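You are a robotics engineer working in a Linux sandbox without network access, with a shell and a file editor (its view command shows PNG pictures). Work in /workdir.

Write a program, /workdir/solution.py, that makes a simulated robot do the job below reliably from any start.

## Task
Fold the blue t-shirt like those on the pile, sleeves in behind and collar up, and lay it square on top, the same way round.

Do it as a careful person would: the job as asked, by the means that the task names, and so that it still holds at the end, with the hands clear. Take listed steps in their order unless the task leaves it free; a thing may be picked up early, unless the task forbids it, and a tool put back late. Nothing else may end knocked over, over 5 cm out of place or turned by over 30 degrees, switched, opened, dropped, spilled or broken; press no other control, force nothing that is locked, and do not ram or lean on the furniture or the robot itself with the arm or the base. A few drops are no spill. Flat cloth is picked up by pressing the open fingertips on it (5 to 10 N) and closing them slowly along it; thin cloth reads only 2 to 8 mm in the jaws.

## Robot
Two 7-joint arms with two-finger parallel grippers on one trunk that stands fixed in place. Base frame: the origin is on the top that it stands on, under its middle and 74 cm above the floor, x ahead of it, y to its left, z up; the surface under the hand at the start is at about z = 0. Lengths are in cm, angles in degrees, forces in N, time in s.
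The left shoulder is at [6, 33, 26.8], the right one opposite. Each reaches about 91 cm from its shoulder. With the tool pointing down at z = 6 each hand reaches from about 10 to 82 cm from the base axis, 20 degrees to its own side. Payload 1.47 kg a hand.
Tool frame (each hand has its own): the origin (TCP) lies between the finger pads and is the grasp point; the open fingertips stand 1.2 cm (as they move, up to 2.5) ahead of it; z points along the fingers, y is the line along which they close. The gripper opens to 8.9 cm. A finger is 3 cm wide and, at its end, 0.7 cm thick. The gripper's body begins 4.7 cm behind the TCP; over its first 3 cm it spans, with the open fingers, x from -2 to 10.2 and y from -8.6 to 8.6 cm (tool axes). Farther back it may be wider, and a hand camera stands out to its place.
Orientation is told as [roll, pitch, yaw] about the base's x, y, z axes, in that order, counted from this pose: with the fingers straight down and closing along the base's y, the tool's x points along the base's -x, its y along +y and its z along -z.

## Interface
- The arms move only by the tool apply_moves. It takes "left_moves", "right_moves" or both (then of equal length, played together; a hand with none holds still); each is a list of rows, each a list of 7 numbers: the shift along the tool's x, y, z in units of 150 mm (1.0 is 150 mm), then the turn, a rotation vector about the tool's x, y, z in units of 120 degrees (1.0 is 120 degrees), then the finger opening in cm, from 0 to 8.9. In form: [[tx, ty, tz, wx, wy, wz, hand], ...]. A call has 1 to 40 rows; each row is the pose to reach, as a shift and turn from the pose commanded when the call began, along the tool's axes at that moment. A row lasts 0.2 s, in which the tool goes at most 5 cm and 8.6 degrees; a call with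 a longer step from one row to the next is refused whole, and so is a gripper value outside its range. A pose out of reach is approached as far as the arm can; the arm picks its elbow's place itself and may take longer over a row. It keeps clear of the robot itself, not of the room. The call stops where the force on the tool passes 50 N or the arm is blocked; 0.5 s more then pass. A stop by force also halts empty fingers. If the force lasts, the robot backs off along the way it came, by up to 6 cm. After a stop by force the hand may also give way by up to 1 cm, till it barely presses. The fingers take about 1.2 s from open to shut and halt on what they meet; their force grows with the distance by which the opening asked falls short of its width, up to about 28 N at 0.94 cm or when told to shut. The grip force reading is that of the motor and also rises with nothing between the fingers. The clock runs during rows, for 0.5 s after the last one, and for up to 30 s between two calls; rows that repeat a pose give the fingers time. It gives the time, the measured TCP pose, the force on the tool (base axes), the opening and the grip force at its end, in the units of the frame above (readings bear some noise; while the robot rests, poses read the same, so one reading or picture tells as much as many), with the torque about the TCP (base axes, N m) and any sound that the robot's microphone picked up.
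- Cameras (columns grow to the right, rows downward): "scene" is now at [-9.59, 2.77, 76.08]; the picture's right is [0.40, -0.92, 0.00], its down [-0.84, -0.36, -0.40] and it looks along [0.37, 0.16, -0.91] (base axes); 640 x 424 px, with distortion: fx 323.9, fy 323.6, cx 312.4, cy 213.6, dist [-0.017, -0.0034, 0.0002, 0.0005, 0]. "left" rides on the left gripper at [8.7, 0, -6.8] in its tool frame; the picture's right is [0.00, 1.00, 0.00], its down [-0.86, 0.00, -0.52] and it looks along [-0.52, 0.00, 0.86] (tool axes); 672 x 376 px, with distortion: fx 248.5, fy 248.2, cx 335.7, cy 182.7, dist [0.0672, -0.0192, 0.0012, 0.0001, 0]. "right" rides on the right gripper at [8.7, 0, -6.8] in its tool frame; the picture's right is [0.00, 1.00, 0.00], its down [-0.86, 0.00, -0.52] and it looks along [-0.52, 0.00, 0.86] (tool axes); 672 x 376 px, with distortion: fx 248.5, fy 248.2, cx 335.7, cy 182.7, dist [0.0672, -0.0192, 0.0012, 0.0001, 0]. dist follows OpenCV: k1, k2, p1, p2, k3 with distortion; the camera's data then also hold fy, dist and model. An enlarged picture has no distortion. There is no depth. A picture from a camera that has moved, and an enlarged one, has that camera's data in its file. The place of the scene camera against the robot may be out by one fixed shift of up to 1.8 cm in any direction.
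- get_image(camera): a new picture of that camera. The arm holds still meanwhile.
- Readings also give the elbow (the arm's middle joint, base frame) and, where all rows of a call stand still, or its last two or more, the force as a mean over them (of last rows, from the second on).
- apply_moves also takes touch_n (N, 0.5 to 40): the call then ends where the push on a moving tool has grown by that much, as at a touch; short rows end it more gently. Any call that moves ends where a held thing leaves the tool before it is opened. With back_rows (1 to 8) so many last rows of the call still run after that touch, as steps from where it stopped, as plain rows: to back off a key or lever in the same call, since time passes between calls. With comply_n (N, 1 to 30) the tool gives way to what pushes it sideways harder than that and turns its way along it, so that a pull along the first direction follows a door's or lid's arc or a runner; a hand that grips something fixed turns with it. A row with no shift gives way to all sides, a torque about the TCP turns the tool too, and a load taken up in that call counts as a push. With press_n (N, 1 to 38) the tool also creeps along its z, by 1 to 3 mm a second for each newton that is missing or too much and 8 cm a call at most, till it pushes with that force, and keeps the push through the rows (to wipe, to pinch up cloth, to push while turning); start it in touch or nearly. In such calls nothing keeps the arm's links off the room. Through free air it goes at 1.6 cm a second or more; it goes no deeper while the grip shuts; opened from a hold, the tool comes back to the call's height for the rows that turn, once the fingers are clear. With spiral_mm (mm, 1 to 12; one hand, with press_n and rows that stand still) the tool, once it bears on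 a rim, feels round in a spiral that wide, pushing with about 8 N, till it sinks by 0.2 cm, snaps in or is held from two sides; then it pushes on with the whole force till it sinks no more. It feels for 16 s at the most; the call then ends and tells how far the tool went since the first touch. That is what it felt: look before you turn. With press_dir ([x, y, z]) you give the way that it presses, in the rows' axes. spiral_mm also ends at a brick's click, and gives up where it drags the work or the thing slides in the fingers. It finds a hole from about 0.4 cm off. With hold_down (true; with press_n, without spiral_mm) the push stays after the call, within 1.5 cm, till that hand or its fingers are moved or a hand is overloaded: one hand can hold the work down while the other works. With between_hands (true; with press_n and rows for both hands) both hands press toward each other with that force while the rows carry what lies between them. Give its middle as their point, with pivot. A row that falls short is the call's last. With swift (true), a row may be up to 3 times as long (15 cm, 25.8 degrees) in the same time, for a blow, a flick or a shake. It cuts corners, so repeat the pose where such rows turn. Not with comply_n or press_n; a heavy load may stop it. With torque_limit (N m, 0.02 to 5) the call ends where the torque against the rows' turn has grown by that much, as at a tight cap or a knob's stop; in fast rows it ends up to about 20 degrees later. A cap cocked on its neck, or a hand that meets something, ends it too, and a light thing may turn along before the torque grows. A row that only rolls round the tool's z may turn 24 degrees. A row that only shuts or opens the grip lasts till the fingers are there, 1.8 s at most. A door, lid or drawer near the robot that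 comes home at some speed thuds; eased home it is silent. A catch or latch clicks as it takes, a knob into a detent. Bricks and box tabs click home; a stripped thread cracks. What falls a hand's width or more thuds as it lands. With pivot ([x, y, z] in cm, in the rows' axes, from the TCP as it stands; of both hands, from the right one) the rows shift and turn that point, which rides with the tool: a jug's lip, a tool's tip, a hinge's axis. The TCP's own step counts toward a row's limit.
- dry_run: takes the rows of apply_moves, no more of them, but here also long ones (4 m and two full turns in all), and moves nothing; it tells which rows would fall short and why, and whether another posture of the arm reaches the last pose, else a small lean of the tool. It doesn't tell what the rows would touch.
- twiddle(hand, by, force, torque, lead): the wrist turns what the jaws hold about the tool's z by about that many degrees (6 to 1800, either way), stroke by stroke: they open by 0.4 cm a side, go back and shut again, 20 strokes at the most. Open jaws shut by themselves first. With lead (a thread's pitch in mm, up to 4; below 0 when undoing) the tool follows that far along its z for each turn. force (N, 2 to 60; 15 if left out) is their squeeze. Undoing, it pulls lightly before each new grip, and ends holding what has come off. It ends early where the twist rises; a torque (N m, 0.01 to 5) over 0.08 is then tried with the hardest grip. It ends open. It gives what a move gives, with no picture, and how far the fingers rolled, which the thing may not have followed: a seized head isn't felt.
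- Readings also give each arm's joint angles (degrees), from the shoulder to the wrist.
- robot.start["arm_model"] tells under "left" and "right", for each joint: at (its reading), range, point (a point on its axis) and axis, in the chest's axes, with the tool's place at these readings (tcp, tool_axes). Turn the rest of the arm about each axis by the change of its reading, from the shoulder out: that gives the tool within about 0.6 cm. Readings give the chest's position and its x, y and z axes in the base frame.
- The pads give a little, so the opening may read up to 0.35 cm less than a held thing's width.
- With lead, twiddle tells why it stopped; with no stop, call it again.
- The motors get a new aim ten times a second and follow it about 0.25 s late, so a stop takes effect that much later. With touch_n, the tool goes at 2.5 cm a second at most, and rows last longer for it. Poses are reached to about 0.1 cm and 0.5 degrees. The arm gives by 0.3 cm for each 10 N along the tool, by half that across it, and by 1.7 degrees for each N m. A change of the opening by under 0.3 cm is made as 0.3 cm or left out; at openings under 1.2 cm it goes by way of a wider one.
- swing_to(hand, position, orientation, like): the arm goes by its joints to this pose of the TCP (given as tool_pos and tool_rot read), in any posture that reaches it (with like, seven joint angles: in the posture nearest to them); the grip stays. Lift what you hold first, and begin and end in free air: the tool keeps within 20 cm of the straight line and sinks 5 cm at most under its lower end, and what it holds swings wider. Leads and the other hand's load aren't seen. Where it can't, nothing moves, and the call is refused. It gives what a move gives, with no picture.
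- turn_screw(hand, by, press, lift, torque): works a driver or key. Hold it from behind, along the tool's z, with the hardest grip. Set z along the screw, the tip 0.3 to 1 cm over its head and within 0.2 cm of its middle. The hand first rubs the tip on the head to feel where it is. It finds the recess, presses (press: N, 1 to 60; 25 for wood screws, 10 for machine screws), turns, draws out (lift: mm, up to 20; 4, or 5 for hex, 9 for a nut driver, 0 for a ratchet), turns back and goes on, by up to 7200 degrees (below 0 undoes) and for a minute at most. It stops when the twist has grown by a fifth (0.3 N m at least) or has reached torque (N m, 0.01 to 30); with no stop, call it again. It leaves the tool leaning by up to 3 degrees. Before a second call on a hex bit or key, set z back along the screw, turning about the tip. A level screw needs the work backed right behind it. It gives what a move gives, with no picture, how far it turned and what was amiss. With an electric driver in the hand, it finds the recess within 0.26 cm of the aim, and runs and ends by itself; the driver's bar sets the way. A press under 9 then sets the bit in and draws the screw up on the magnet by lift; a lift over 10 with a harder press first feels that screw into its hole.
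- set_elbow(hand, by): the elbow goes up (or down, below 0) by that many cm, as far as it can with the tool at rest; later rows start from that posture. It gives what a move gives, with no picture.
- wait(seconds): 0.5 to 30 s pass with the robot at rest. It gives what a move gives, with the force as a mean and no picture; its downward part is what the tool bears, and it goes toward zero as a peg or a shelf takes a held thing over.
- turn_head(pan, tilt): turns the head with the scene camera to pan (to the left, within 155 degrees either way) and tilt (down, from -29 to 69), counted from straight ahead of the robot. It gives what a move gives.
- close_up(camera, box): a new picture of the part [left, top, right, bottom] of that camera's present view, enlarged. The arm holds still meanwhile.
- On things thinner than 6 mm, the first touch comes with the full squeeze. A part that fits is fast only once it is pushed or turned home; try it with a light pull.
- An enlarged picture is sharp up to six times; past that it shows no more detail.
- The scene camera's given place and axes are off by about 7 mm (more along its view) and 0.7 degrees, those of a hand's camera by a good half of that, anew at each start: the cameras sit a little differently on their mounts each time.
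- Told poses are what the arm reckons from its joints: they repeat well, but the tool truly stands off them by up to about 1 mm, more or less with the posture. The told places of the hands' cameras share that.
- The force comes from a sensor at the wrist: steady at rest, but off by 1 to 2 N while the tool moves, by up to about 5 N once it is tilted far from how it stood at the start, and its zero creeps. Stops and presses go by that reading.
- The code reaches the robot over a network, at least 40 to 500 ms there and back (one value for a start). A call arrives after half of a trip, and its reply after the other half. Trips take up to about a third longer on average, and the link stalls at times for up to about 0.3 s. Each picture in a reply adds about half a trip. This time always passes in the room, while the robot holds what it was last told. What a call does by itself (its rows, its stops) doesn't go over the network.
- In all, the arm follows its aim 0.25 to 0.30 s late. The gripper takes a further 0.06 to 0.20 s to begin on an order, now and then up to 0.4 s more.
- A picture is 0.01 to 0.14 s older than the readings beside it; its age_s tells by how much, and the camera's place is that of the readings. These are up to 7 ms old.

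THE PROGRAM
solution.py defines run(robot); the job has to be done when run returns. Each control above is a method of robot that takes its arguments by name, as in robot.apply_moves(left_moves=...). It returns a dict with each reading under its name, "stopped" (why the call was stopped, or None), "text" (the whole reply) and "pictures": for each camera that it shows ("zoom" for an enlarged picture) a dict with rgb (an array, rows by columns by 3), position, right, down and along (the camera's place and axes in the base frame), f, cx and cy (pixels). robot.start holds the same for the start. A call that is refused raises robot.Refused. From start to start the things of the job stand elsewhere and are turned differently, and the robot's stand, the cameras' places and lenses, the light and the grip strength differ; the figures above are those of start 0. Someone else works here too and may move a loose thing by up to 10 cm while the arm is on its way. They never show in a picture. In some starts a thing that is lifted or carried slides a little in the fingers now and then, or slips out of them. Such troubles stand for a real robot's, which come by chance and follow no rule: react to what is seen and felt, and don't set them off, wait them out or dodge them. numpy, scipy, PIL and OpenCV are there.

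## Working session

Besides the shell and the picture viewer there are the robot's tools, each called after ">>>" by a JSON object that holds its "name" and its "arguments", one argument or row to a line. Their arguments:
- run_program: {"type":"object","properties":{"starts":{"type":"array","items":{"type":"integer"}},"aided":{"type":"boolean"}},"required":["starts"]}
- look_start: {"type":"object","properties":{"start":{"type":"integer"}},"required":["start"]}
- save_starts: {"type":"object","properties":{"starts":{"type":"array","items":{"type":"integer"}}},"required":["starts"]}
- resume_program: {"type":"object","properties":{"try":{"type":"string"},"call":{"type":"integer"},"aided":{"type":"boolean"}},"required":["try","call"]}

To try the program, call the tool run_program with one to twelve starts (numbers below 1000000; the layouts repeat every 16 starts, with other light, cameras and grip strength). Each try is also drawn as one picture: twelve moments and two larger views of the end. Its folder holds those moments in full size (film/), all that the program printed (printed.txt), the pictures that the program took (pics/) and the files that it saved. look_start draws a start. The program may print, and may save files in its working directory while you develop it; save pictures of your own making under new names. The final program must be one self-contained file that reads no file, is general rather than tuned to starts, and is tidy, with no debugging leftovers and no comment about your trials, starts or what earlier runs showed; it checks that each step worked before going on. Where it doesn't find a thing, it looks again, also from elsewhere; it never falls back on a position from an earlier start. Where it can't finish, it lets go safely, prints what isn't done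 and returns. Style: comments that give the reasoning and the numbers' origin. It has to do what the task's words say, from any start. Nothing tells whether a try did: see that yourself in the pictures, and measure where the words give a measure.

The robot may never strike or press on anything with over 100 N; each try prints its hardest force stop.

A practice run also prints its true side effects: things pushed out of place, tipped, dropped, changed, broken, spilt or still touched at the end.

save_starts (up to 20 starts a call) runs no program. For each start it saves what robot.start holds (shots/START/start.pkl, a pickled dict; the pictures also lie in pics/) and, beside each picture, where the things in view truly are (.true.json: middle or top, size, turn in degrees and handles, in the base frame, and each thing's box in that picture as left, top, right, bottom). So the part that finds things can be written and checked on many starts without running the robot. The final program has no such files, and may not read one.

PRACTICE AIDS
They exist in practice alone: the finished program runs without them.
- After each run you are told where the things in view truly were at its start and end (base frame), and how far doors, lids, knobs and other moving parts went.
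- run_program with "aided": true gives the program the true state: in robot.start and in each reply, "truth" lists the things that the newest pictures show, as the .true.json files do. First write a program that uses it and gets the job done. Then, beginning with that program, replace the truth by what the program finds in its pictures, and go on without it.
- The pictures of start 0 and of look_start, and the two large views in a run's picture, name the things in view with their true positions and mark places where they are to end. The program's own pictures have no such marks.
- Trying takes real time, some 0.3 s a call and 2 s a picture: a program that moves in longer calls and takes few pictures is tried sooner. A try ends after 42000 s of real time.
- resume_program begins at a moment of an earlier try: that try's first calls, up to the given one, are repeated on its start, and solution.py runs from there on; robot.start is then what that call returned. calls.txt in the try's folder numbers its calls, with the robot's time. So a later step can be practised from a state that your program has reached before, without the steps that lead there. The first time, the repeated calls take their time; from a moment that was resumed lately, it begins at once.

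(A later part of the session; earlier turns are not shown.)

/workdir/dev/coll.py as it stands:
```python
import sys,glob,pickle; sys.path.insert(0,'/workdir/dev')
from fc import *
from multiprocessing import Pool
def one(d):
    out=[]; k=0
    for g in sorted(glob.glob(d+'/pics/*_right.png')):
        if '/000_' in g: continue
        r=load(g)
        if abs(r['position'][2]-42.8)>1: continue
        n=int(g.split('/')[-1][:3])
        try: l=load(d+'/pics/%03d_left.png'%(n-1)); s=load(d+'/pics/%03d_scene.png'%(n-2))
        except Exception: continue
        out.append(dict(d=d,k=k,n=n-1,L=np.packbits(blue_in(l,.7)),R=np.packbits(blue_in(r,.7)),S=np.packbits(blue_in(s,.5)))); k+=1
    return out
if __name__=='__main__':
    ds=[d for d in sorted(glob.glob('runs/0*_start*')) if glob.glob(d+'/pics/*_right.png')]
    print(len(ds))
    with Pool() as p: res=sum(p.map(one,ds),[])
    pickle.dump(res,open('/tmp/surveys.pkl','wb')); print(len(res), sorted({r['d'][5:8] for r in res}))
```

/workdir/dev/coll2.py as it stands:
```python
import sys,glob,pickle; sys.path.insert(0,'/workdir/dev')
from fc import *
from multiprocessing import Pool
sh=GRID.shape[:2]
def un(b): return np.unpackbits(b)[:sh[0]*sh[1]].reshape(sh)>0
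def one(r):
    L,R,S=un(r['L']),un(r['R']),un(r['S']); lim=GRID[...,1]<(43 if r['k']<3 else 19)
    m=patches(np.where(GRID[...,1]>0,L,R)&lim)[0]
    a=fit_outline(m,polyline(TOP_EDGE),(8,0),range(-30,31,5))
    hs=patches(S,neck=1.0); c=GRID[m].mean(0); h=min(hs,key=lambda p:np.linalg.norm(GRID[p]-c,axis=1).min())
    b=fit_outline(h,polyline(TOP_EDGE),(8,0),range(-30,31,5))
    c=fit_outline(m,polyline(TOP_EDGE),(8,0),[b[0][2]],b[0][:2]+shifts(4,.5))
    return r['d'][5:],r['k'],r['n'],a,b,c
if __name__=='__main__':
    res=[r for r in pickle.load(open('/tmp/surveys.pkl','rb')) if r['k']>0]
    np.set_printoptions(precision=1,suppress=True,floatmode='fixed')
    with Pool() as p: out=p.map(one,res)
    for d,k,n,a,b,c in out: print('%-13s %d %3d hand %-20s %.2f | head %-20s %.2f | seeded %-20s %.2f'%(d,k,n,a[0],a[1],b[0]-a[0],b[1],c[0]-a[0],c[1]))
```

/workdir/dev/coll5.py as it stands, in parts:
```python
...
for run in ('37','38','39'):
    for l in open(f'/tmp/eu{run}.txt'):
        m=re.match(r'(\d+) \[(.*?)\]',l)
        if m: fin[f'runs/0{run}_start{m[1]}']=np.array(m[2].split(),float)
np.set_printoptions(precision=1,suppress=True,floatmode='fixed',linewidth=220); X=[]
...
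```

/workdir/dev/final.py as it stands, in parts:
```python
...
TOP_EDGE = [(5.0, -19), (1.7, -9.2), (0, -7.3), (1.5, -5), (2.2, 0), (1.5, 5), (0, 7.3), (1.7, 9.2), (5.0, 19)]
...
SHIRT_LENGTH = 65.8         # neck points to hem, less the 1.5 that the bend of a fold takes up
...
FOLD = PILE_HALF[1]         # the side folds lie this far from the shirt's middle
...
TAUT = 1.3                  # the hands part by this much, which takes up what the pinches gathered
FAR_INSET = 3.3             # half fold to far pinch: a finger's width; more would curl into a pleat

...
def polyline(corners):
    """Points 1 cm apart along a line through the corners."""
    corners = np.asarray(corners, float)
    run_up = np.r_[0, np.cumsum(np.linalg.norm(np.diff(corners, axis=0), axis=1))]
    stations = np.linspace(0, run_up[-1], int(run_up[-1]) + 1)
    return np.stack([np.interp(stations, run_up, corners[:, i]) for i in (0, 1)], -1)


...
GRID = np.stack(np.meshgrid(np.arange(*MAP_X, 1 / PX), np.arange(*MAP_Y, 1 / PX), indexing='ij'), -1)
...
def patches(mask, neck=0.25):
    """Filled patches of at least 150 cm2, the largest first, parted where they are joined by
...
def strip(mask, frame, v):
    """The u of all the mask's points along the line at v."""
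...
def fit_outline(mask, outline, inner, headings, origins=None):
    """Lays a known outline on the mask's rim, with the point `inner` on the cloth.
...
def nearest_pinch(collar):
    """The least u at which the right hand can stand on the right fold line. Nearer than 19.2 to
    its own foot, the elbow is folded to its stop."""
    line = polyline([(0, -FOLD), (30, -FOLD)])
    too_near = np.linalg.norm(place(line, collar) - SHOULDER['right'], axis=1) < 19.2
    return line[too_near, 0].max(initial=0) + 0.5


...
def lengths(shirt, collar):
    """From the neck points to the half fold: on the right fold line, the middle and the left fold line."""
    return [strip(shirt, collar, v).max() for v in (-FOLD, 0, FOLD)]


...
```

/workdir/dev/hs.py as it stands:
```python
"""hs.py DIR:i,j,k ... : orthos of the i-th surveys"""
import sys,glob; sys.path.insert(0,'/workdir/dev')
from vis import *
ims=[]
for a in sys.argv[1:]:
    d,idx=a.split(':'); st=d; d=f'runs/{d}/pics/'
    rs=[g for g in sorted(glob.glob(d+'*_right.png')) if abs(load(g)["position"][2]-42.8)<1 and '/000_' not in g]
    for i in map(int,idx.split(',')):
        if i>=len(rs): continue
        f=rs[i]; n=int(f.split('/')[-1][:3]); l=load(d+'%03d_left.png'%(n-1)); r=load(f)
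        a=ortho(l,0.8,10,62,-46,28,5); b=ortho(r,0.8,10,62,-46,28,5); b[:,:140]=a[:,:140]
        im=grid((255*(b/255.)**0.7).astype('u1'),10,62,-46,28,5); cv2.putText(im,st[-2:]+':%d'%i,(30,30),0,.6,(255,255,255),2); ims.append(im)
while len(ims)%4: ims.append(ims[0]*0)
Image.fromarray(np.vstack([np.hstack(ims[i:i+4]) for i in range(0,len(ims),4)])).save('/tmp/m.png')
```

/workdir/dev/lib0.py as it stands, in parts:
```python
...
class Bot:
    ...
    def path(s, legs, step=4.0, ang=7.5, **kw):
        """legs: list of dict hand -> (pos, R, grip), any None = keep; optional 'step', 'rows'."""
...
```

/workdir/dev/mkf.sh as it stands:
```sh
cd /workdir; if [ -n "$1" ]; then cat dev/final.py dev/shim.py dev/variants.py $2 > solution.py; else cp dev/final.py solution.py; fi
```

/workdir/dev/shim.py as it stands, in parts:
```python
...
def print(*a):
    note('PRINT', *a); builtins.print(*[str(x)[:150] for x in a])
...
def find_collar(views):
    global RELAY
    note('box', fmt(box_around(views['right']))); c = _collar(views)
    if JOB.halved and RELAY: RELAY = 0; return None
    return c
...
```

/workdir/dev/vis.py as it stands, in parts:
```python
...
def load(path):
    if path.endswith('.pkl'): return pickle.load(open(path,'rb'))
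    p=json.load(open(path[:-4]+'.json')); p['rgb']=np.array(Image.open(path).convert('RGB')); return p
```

View /tmp/m.png

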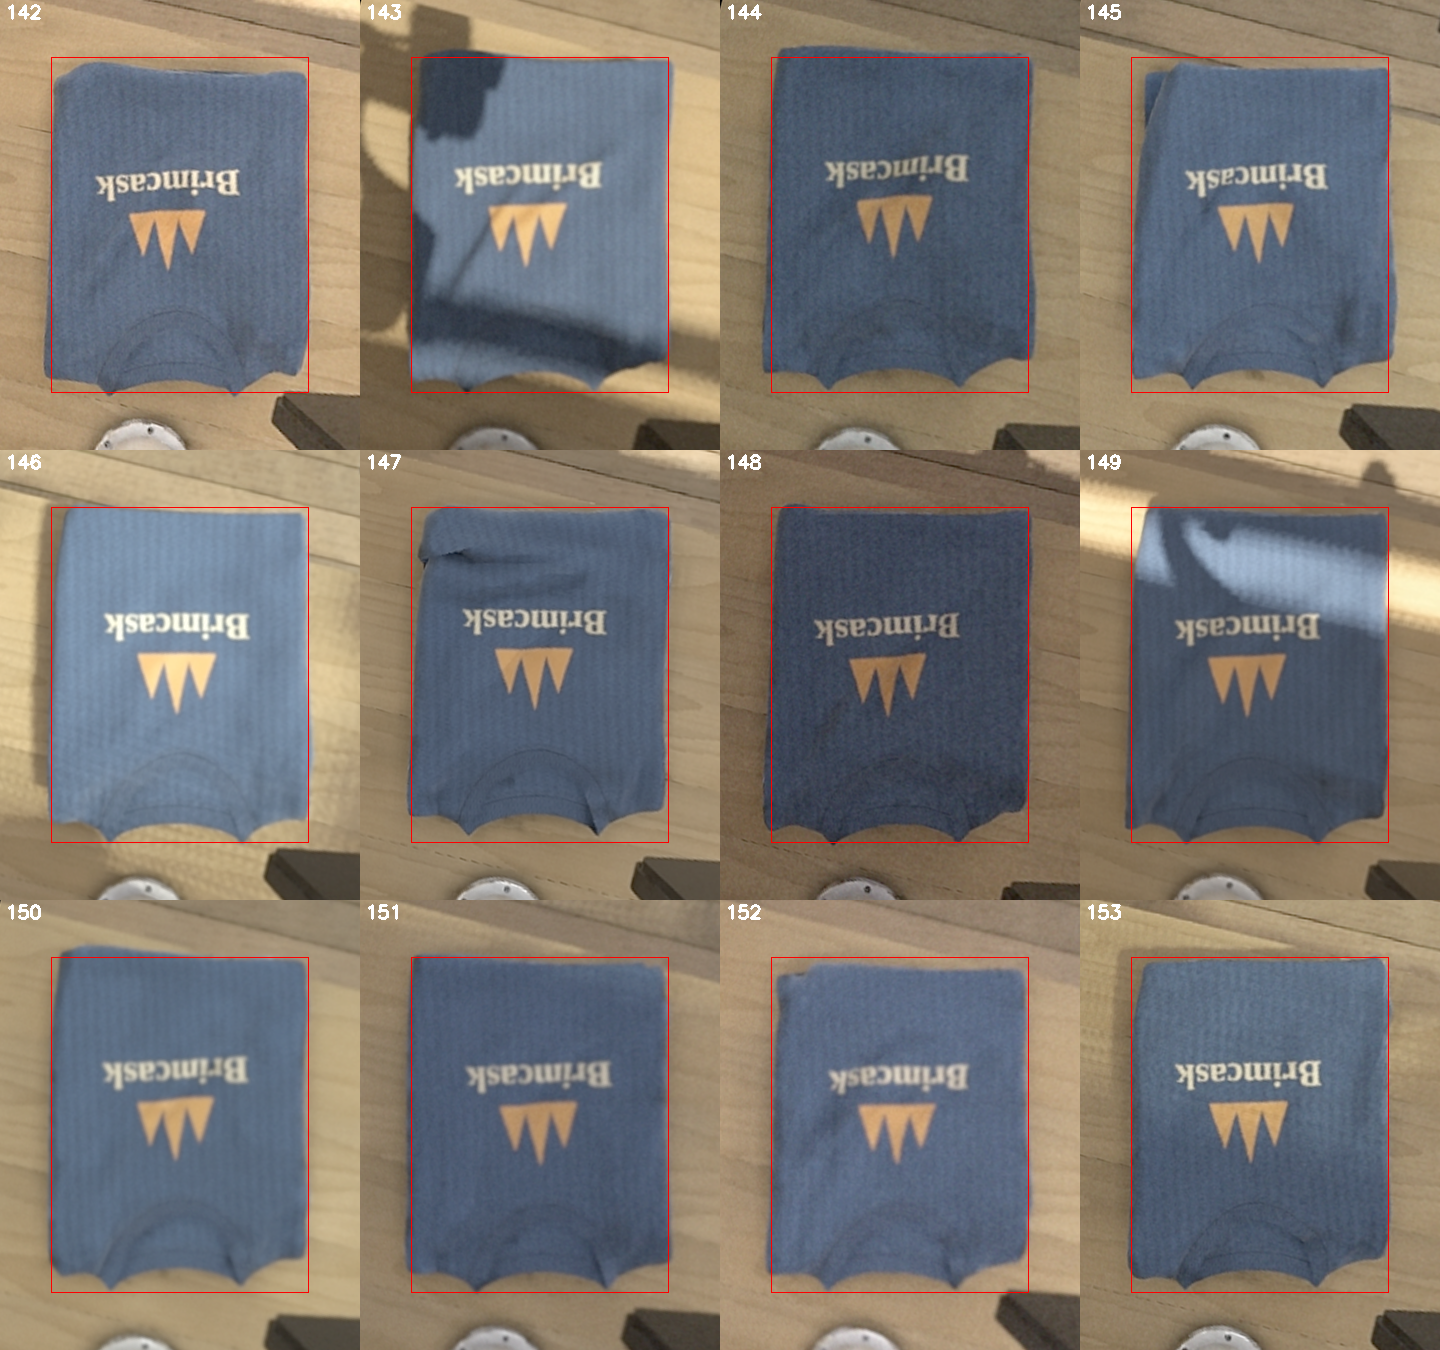

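View /tmp/e.png

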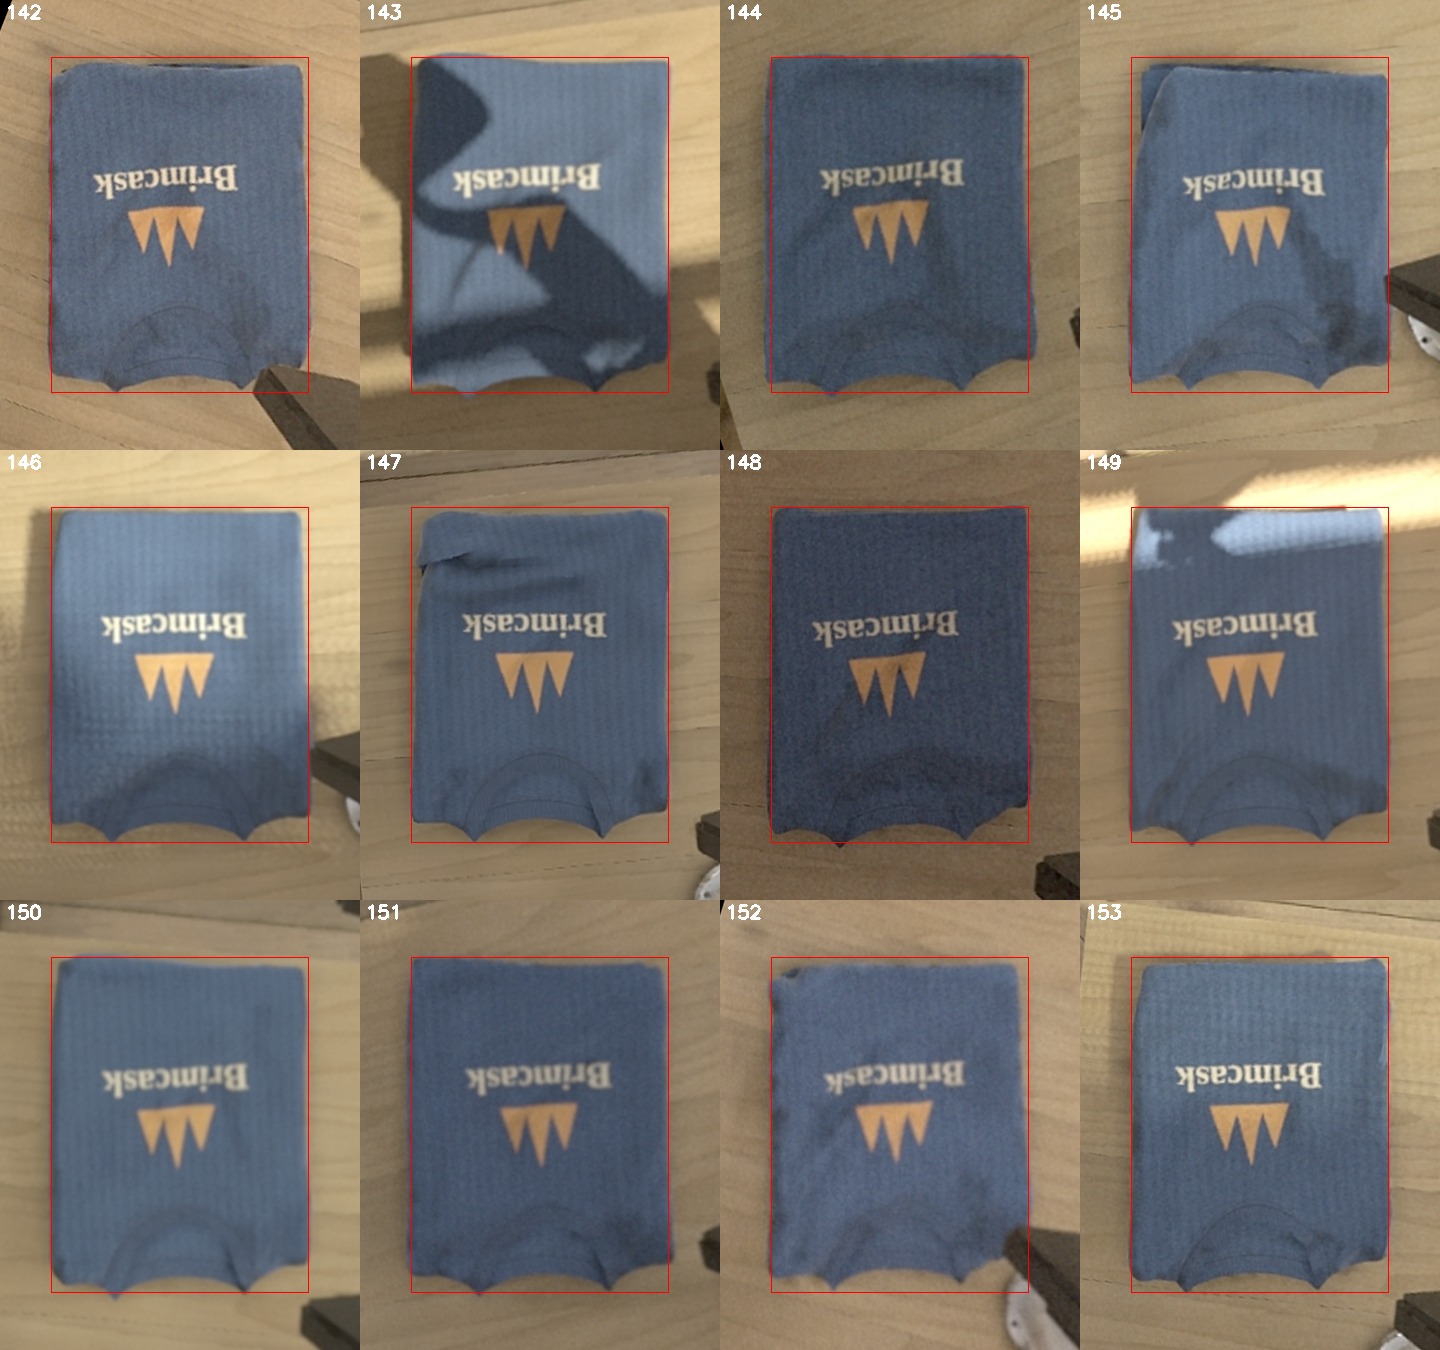

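```bash
cd /workdir; python3 dev/coll.py >/dev/null; python3 dev/eu.py 040 > /tmp/eu40.txt; python3 dev/eu.py 041 > /tmp/eu41.txt; cat > dev/coll7.py <<'EOF'
import sys,glob,pickle,re; sys.path.insert(0,'/workdir/dev')
from fc import *
from coll2 import un
res=pickle.load(open('/tmp/surveys.pkl','rb')); fin={}
for run in sys.argv[1:]:
    for l in open(f'/tmp/eu{run}.txt'):
        m=re.match(r'(\d+) \[(.*?)\]',l)
        if m: fin[f'runs/0{run}_start{m[1]}']=np.array(m[2].split(),float)
np.set_printoptions(precision=1,suppress=True,floatmode='fixed',linewidth=220); rows=[]
for d in fin:
    r=[r for r in res if r['d']==d][-1]; lim=GRID[...,1]<19
    views={'left':patches(un(r['L'])&lim)[0],'right':patches(un(r['R'])&lim)[0]}; R=views['right']
    f=find_collar(views); ln=np.array([strip(R,f,v).max() for v in (-20,-FOLD,0,FOLD,19)]); L=ln[1]
    near=max(np.clip(2*L-SHIRT_LENGTH+1.2,7.5,9),nearest_pinch(f)); e=fin[d]
    rows.append((L,'%s collar %s len r20/r/m/l/l19 %s near %.1f far %.1f | far %s neck %s left %s  packet-half %.1f'%(d[5:],f,ln,near,L-FAR_INSET,e[6:9],e[9:],e[:3],e[6:9].mean()-e[9:].mean()-ln[1:4].mean())))
for _,r in sorted(rows): print(r)
EOF
python3 dev/coll7.py 39 40 41; rm -f /tmp/m.png; python3 dev/hs.py 040_start141:3 041_start147:3 041_start145:3 040_start135:3 041_start151:3 041_start153:3 040_start139:3 041_start149:3
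```

```text
039_start125 collar [15.9 -9.1 -2.6] len r20/r/m/l/l19 [32.0 33.7 34.8 35.0 35.0] near 7.5 far 30.4 | far [19.7 18.5 17.7] neck [-18.1 -17.1] left [14.3 14.1 13.5]  packet-half 1.7
039_start120 collar [ 19.4 -10.7   1.5] len r20/r/m/l/l19 [33.3 34.0 34.9 35.0 34.8] near 7.5 far 30.7 | far [19.8 18.5 17.6] neck [-16.3 -16.5] left [14.5 13.6 12.5]  packet-half 0.4
039_start128 collar [16.3 -8.3 -2.4] len r20/r/m/l/l19 [34.1 34.6 34.8 34.7 34.2] near 7.5 far 31.3 | far [18.8 18.1 17.7] neck [-17.9 -17.6] left [15.7 14.9 13.7]  packet-half 1.3
040_start137 collar [17.2 -9.8 -0.0] len r20/r/m/l/l19 [34.0 34.8 36.0 36.3 36.3] near 7.5 far 31.5 | far [19.2 17.8 17.1] neck [-17.7 -17.3] left [14.2 13.9 13.4]  packet-half -0.1
041_start145 collar [18.1 -9.9  0.4] len r20/r/m/l/l19 [34.2 34.8 34.6 33.7 33.2] near 7.5 far 31.5 | far [17.7 17.3 17.3] neck [-17.8 -17.7] left [14.1 13.7 12.7]  packet-half 0.8
039_start129 collar [16.3 -9.0 -3.4] len r20/r/m/l/l19 [34.2 34.8 35.5 35.4 35.2] near 7.5 far 31.5 | far [18.7 18.4 17.7] neck [-18.2 -17.3] left [14.3 14.1 13.4]  packet-half 0.8
039_start127 collar [ 19.6 -10.4   0.7] len r20/r/m/l/l19 [34.2 35.0 36.0 35.9 35.9] near 7.5 far 31.7 | far [20.3 19.7 17.9] neck [-17.2 -16.9] left [14.1 14.2 13.4]  packet-half 0.7
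041_start152 collar [19.9 -9.7 -0.3] len r20/r/m/l/l19 [34.9 35.4 36.4 36.0 36.0] near 7.5 far 32.1 | far [17.8 17.5 17.2] neck [-18.1 -17.7] left [14.6 13.8 13.3]  packet-half -0.5
039_start130 collar [19.0 -8.6 -1.9] len r20/r/m/l/l19 [35.7 35.5 35.6 35.3 34.9] near 7.5 far 32.2 | far [18.4 17.8 17.7] neck [-17.8 -17.2] left [14.1 14.1 13.6]  packet-half -0.0
041_start146 collar [19.0 -9.7 -0.0] len r20/r/m/l/l19 [35.3 35.5 36.0 35.8 35.5] near 7.5 far 32.2 | far [18.7 18.1 17.8] neck [-18.3 -18.3] left [14.6 14.2 13.5]  packet-half 0.7
041_start143 collar [18.9 -9.9 -0.1] len r20/r/m/l/l19 [35.4 35.6 35.8 35.5 35.5] near 7.5 far 32.3 | far [19.3 18.3 18.2] neck [-18.2 -17.9] left [14.2 13.9 13.3]  packet-half 1.0
040_start134 collar [19.4 -9.4  0.2] len r20/r/m/l/l19 [35.3 35.8 36.1 35.9 35.7] near 7.5 far 32.5 | far [17.9 17.7 17.5] neck [-17.6 -17.4] left [13.6 13.4 13.3]  packet-half -0.8
040_start132 collar [18.5 -9.9 -0.3] len r20/r/m/l/l19 [35.6 35.8 36.0 36.0 35.9] near 7.5 far 32.5 | far [18.8 18.2 17.7] neck [-18.6 -18.6] left [14.4 14.3 13.6]  packet-half 0.9
040_start141 collar [ 18.8 -10.1  -0.8] len r20/r/m/l/l19 [34.9 35.9 36.2 36.2 36.2] near 7.5 far 32.6 | far [17.8 17.7 17.6] neck [-17.5 -17.2] left [14.2 13.3 12.4]  packet-half -1.0
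040_start140 collar [ 19.7 -10.3  -0.2] len r20/r/m/l/l19 [35.9 36.1 36.3 36.0 36.0] near 7.7 far 32.8 | far [17.1 17.1 17.3] neck [-18.5 -18.6] left [14.5 14.2 13.8]  packet-half -0.4
039_start119 collar [18.3 -9.1 -0.8] len r20/r/m/l/l19 [36.2 36.1 36.2 36.3 35.9] near 7.7 far 32.8 | far [17.6 17.6 17.7] neck [-17.9 -17.7] left [14.3 13.8 13.4]  packet-half -0.8
039_start124 collar [19.1 -8.7 -1.1] len r20/r/m/l/l19 [35.8 36.2 35.9 34.9 34.7] near 7.8 far 32.9 | far [19.5 18.5 17.9] neck [-17.8 -18.2] left [14.9 14.6 13.3]  packet-half 1.0
041_start153 collar [18.0 -9.9 -0.0] len r20/r/m/l/l19 [36.2 36.2 36.0 35.2 34.7] near 7.8 far 32.9 | far [18.1 18.2 18.2] neck [-17.9 -17.6] left [14.4 14.1 13.8]  packet-half 0.1
040_start131 collar [19.3 -9.5 -1.1] len r20/r/m/l/l19 [36.1 36.3 36.3 36.0 35.6] near 7.9 far 33.0 | far [17.8 17.6 17.9] neck [-18.7 -17.8] left [14.3 14.2 13.9]  packet-half -0.1
041_start151 collar [19.2 -9.4  0.0] len r20/r/m/l/l19 [35.8 36.3 36.8 36.5 36.8] near 8.0 far 33.0 | far [18.7 18.1 17.9] neck [-18.2 -17.9] left [14.8 14.7 14.4]  packet-half -0.3
040_start135 collar [16.8 -9.4 -0.3] len r20/r/m/l/l19 [35.8 36.3 36.7 36.4 36.4] near 8.0 far 33.0 | far [19.4 18.4 17.9] neck [-18.1 -18.4] left [14.9 14.1 12.8]  packet-half 0.3
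040_start136 collar [ 19.1 -10.3  -0.5] len r20/r/m/l/l19 [36.1 36.3 36.7 36.6 36.3] near 8.0 far 33.0 | far [18.5 18.2 17.7] neck [-17.9 -17.7] left [13.8 13.8 13.2]  packet-half -0.6
041_start147 collar [17.6 -9.8 -0.8] len r20/r/m/l/l19 [35.7 36.3 36.6 36.4 36.1] near 8.0 far 33.0 | far [18.6 18.1 18.4] neck [-17.5 -17.4] left [14.6 13.8 13.1]  packet-half -0.6
039_start123 collar [17.7 -9.8 -0.1] len r20/r/m/l/l19 [36.1 36.4 36.8 36.5 36.3] near 8.1 far 33.1 | far [18.6 17.8 18.2] neck [-17.7 -17.3] left [14.6 14.2 13.5]  packet-half -0.9
041_start148 collar [17.9 -9.5 -0.8] len r20/r/m/l/l19 [36.2 36.4 36.7 36.5 36.4] near 8.1 far 33.1 | far [18.7 17.9 17.8] neck [-18.4 -18.3] left [15.1 14.3 13.7]  packet-half -0.0
040_start133 collar [ 18.4 -10.3  -0.2] len r20/r/m/l/l19 [35.9 36.4 36.4 35.8 35.3] near 8.2 far 33.1 | far [18.2 18.2 18.2] neck [-17.9 -17.7] left [13.7 13.7 12.8]  packet-half -0.2
041_start149 collar [17.9 -9.5  0.5] len r20/r/m/l/l19 [36.2 36.5 37.1 36.8 36.6] near 8.4 far 33.2 | far [18.5 17.9 17.6] neck [-18.4 -18.4] left [14.6 14.3 13.7]  packet-half -0.4
040_start139 collar [ 17.0 -10.0   0.1] len r20/r/m/l/l19 [36.3 36.5 37.0 37.0 37.1] near 8.4 far 33.2 | far [18.8 18.4 18.3] neck [-18.4 -18.3] left [13.9 14.2 13.9]  packet-half -0.0
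040_start138 collar [ 19.8 -10.5  -1.3] len r20/r/m/l/l19 [36.5 36.6 37.0 36.7 36.6] near 8.6 far 33.3 | far [17.1 17.2 16.8] neck [-18.6 -18.5] left [14.4 14.1 13.5]  packet-half -1.2
039_start122 collar [18.0 -9.7 -1.6] len r20/r/m/l/l19 [36.6 36.7 36.8 36.6 36.5] near 8.8 far 33.4 | far [18.4 18.1 18.3] neck [-18.2 -17.6] left [14.4 14.2 13.5]  packet-half -0.5
041_start142 collar [ 19.5 -10.4   0.0] len r20/r/m/l/l19 [36.2 36.7 37.0 37.0 37.0] near 8.9 far 33.4 | far [17.9 17.1 16.8] neck [-18.6 -18.7] left [14.7 14.2 13.7]  packet-half -1.0
039_start126 collar [18.6 -9.4  0.1] len r20/r/m/l/l19 [36.6 36.8 36.9 36.4 36.1] near 9.0 far 33.5 | far [18.6 18.2 18.3] neck [-18.3 -17.6] left [14.6 14.4 13.4]  packet-half -0.4
040_start121 collar [18.9 -8.7 -0.0] len r20/r/m/l/l19 [36.4 36.9 37.1 37.1 37.1] near 9.0 far 33.6 | far [18.5 17.5 17.3] neck [-18.5 -18.4] left [14.8 14.2 13.8]  packet-half -0.8
041_start150 collar [17.0 -9.3 -1.0] len r20/r/m/l/l19 [36.3 37.0 37.5 37.5 37.4] near 9.0 far 33.7 | far [19.8 18.9 18.4] neck [-17.9 -17.4] left [14.4 14.3 13.9]  packet-half -0.6
041_start144 collar [16.6 -9.6 -0.9] len r20/r/m/l/l19 [38.0 38.1 38.2 37.9 37.6] near 9.0 far 34.8 | far [19.7 19.3 19.1] neck [-17.9 -17.7] left [15.2 14.5 14.1]  packet-half -0.9
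```

View /tmp/m.png

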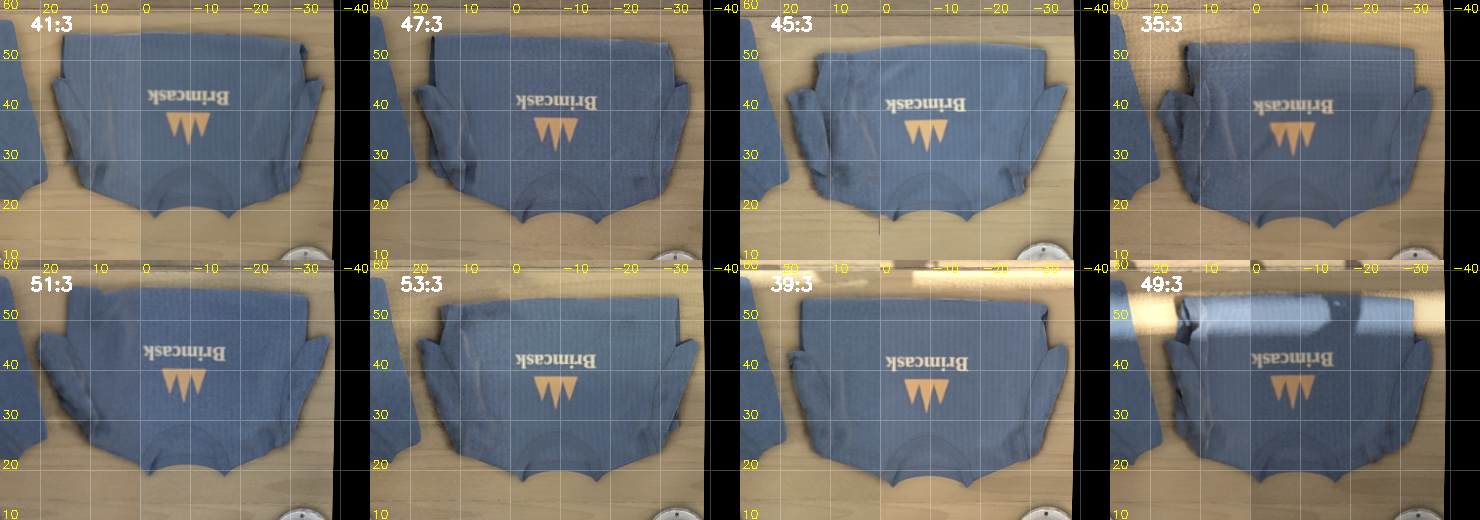

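```bash
cd /workdir; cat > dev/coll8.py <<'EOF'
import sys,glob,pickle,re; sys.path.insert(0,'/workdir/dev')
from fc import *
from coll2 import un
res=pickle.load(open('/tmp/surveys.pkl','rb')); fin={}
for run in sys.argv[1:]:
    for l in open(f'/tmp/eu{run}.txt'):
        m=re.match(r'(\d+) \[(.*?)\]',l)
        if m: fin[f'runs/0{run}_start{m[1]}']=np.array(m[2].split(),float)
T=polyline(TOP_EDGE); X=[]; N=[]
for d in fin:
    rs=[r for r in res if r['d']==d]; r=rs[-1]; lim=GRID[...,1]<19
    F={c:fit_outline(patches(un(r[c])&lim)[0],T,(8,0),range(-30,31,5))[0] for c in 'LRS'}
    F1={c:fit_outline(patches(un(rs[1][c])&(GRID[...,1]<43))[0],T,(8,0),range(-30,31,5))[0] for c in 'LRS'}
    R=patches(un(r['R'])&lim)[0]; Lm=patches(un(r['L'])&lim)[0]; ln=lengths(R,F['R']); e=fin[d]
    cen=ln[0] if '039' in d else max(ln)
    far=lambda m:GRID[m&(np.abs(GRID[...,1]+18)<3)][:,0].max()
    X.append([e[9:].mean()+cen/2+.3,e[8]-(ln[0]-cen/2-.3),F['L'][0]-F['R'][0],F['S'][0]-F['R'][0],F1['L'][0]-F1['R'][0],far(Lm)-far(R)]); N.append(d[5:])
X=np.array(X); np.set_printoptions(precision=2,suppress=True,floatmode='fixed',linewidth=200)
print('neck_res far_res L-R S-R (L-R)1 farL-farR')
for i in np.argsort(X[:,0]): print(N[i],X[i])
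print(X.mean(0),X.std(0)); print(np.corrcoef(X.T))
for cols in ([2],[4],[5],[2,3]):
    A=np.c_[X[:,cols],np.ones(len(X))]; c=np.linalg.lstsq(A,X[:,0],rcond=None)[0]; print(cols,c,(X[:,0]-A@c).std())
EOF
python3 dev/coll8.py 39 40 41
```

```text
neck_res far_res L-R S-R (L-R)1 farL-farR
039_start125 [-0.44  1.14 -0.63  1.30 -0.64 -0.50]
040_start132 [-0.30  0.18 -0.65 -0.32 -0.47 -0.25]
039_start128 [-0.19  0.74 -0.71  0.48 -0.67 -0.75]
040_start140 [-0.09 -0.37 -0.33 -2.43 -0.51 -1.00]
041_start145 [-0.07  0.22 -0.40 -0.56 -0.47 -0.25]
039_start129 [-0.05  0.60  0.01 -0.66 -0.33 -0.50]
041_start146 [ 0.02  0.57 -0.78 -0.10 -0.95 -1.00]
041_start142 [ 0.16 -1.14  0.00 -0.76 -0.38 -1.00]
041_start143 [ 0.17  0.80 -0.01 -0.76  0.10  0.50]
040_start131 [ 0.19  0.07  0.43 -1.26  0.32  0.25]
040_start138 [ 0.25 -0.99 -1.30 -4.44 -1.57 -2.00]
041_start148 [ 0.28  0.07 -0.22 -1.42 -0.34 -0.25]
040_start121 [ 0.39 -0.70 -2.02 -0.85 -1.85 -1.50]
039_start124 [ 0.39  0.11 -0.04 -0.24 -0.30  0.00]
040_start135 [ 0.41  0.27 -0.54 -1.33 -0.60 -0.50]
041_start149 [ 0.46 -0.05  0.12 -0.73  0.05 -0.25]
040_start139 [0.49 0.60 0.61 1.88 0.27 0.00]
039_start130 [ 0.56  0.24 -0.18  1.13 -0.41 -0.75]
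039_start119 [ 0.58 -0.08  0.33  0.42 -0.01 -0.75]
041_start152 [ 0.58  0.24  0.42  0.89  0.23 -0.50]
041_start151 [ 0.65  0.31  0.75 -0.45  0.52  0.00]
041_start153 [ 0.66  0.39  0.45 -0.60  0.23  0.00]
040_start133 [ 0.70  0.30  0.57 -0.25  0.27  0.00]
039_start122 [ 0.74  0.26 -0.13  0.18 -0.38 -1.00]
039_start127 [0.76 0.69 0.51 0.60 0.34 0.00]
039_start126 [ 0.77  0.18  0.74 -0.47  0.27 -0.50]
040_start136 [ 0.84  0.04 -0.15  0.07 -0.36 -1.00]
040_start134 [ 0.87  0.04  0.90 -0.19  0.22 -0.50]
039_start120 [0.90 0.90 0.31 0.49 0.27 0.00]
040_start137 [0.93 0.77 1.05 0.94 0.43 0.00]
039_start123 [ 0.99  0.31  0.59 -2.82  0.20 -1.00]
040_start141 [ 1.08  0.15  0.45 -0.06  0.19 -0.75]
041_start147 [1.17 0.69 0.90 0.87 0.78 0.50]
041_start150 [ 1.41  0.45  1.15  1.89  0.59 -0.25]
041_start144 [1.62 0.31 1.35 0.06 1.03 0.25]
[ 0.51  0.24  0.10 -0.27 -0.11 -0.44] [0.47 0.48 0.70 1.24 0.59 0.54]
[[1.00 0.09 0.70 0.25 0.65 0.24]
 [0.09 1.00 0.37 0.59 0.46 0.61]
 [0.70 0.37 1.00 0.39 0.97 0.64]
 [0.25 0.59 0.39 1.00 0.42 0.45]
 [0.65 0.46 0.97 0.42 1.00 0.76]
 [0.24 0.61 0.64 0.45 0.76 1.00]]
[2] [0.47 0.46] 0.33372686707267
[4] [0.51 0.57] 0.35567415967969873
[5] [0.21 0.60] 0.4544667149832763
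[2, 3] [ 0.47 -0.01  0.46] 0.3335036133342486
```

```bash
cd /workdir; python3 - <<'EOF'
p='dev/final.py'; s=open(p).read()
a="FAR_INSET = 3.3             # half fold to far pinch: a finger's width; more would curl into a pleat"
b="FAR_INSET = 2.7             # half fold to far pinch: half a finger and the camera's error; more curls into a pleat"
assert a in s; open(p,'w').write(s.replace(a,b))
EOF
awk 'length>120' dev/final.py; sh dev/mkf.sh; python3 dev/replay.py 1 runs/038_start109 2>&1 | tail -3; python3 dev/args.py runs/041_start144 runs/041_start152 2>&1 | tail -8; rm -f log.txt; cp dev/final.py dev/final_042.py; md5sum solution.py
```

```text
[] sim 134
    131.5: ([35.455, -24.167, -0.911], {'left': 16.71, 'right': -11.033}, [38.049, 35.759, 12.767]),  # runs/041_start144 call 65
    133.7: ([38.012, -24.102, -0.26], {'left': 14.892, 'right': -11.626}, [38.606, 35.63, 13.452]),  # runs/041_start152 call 63
2520b906aef0879b25d2f00e89f76e13  solution.py
```

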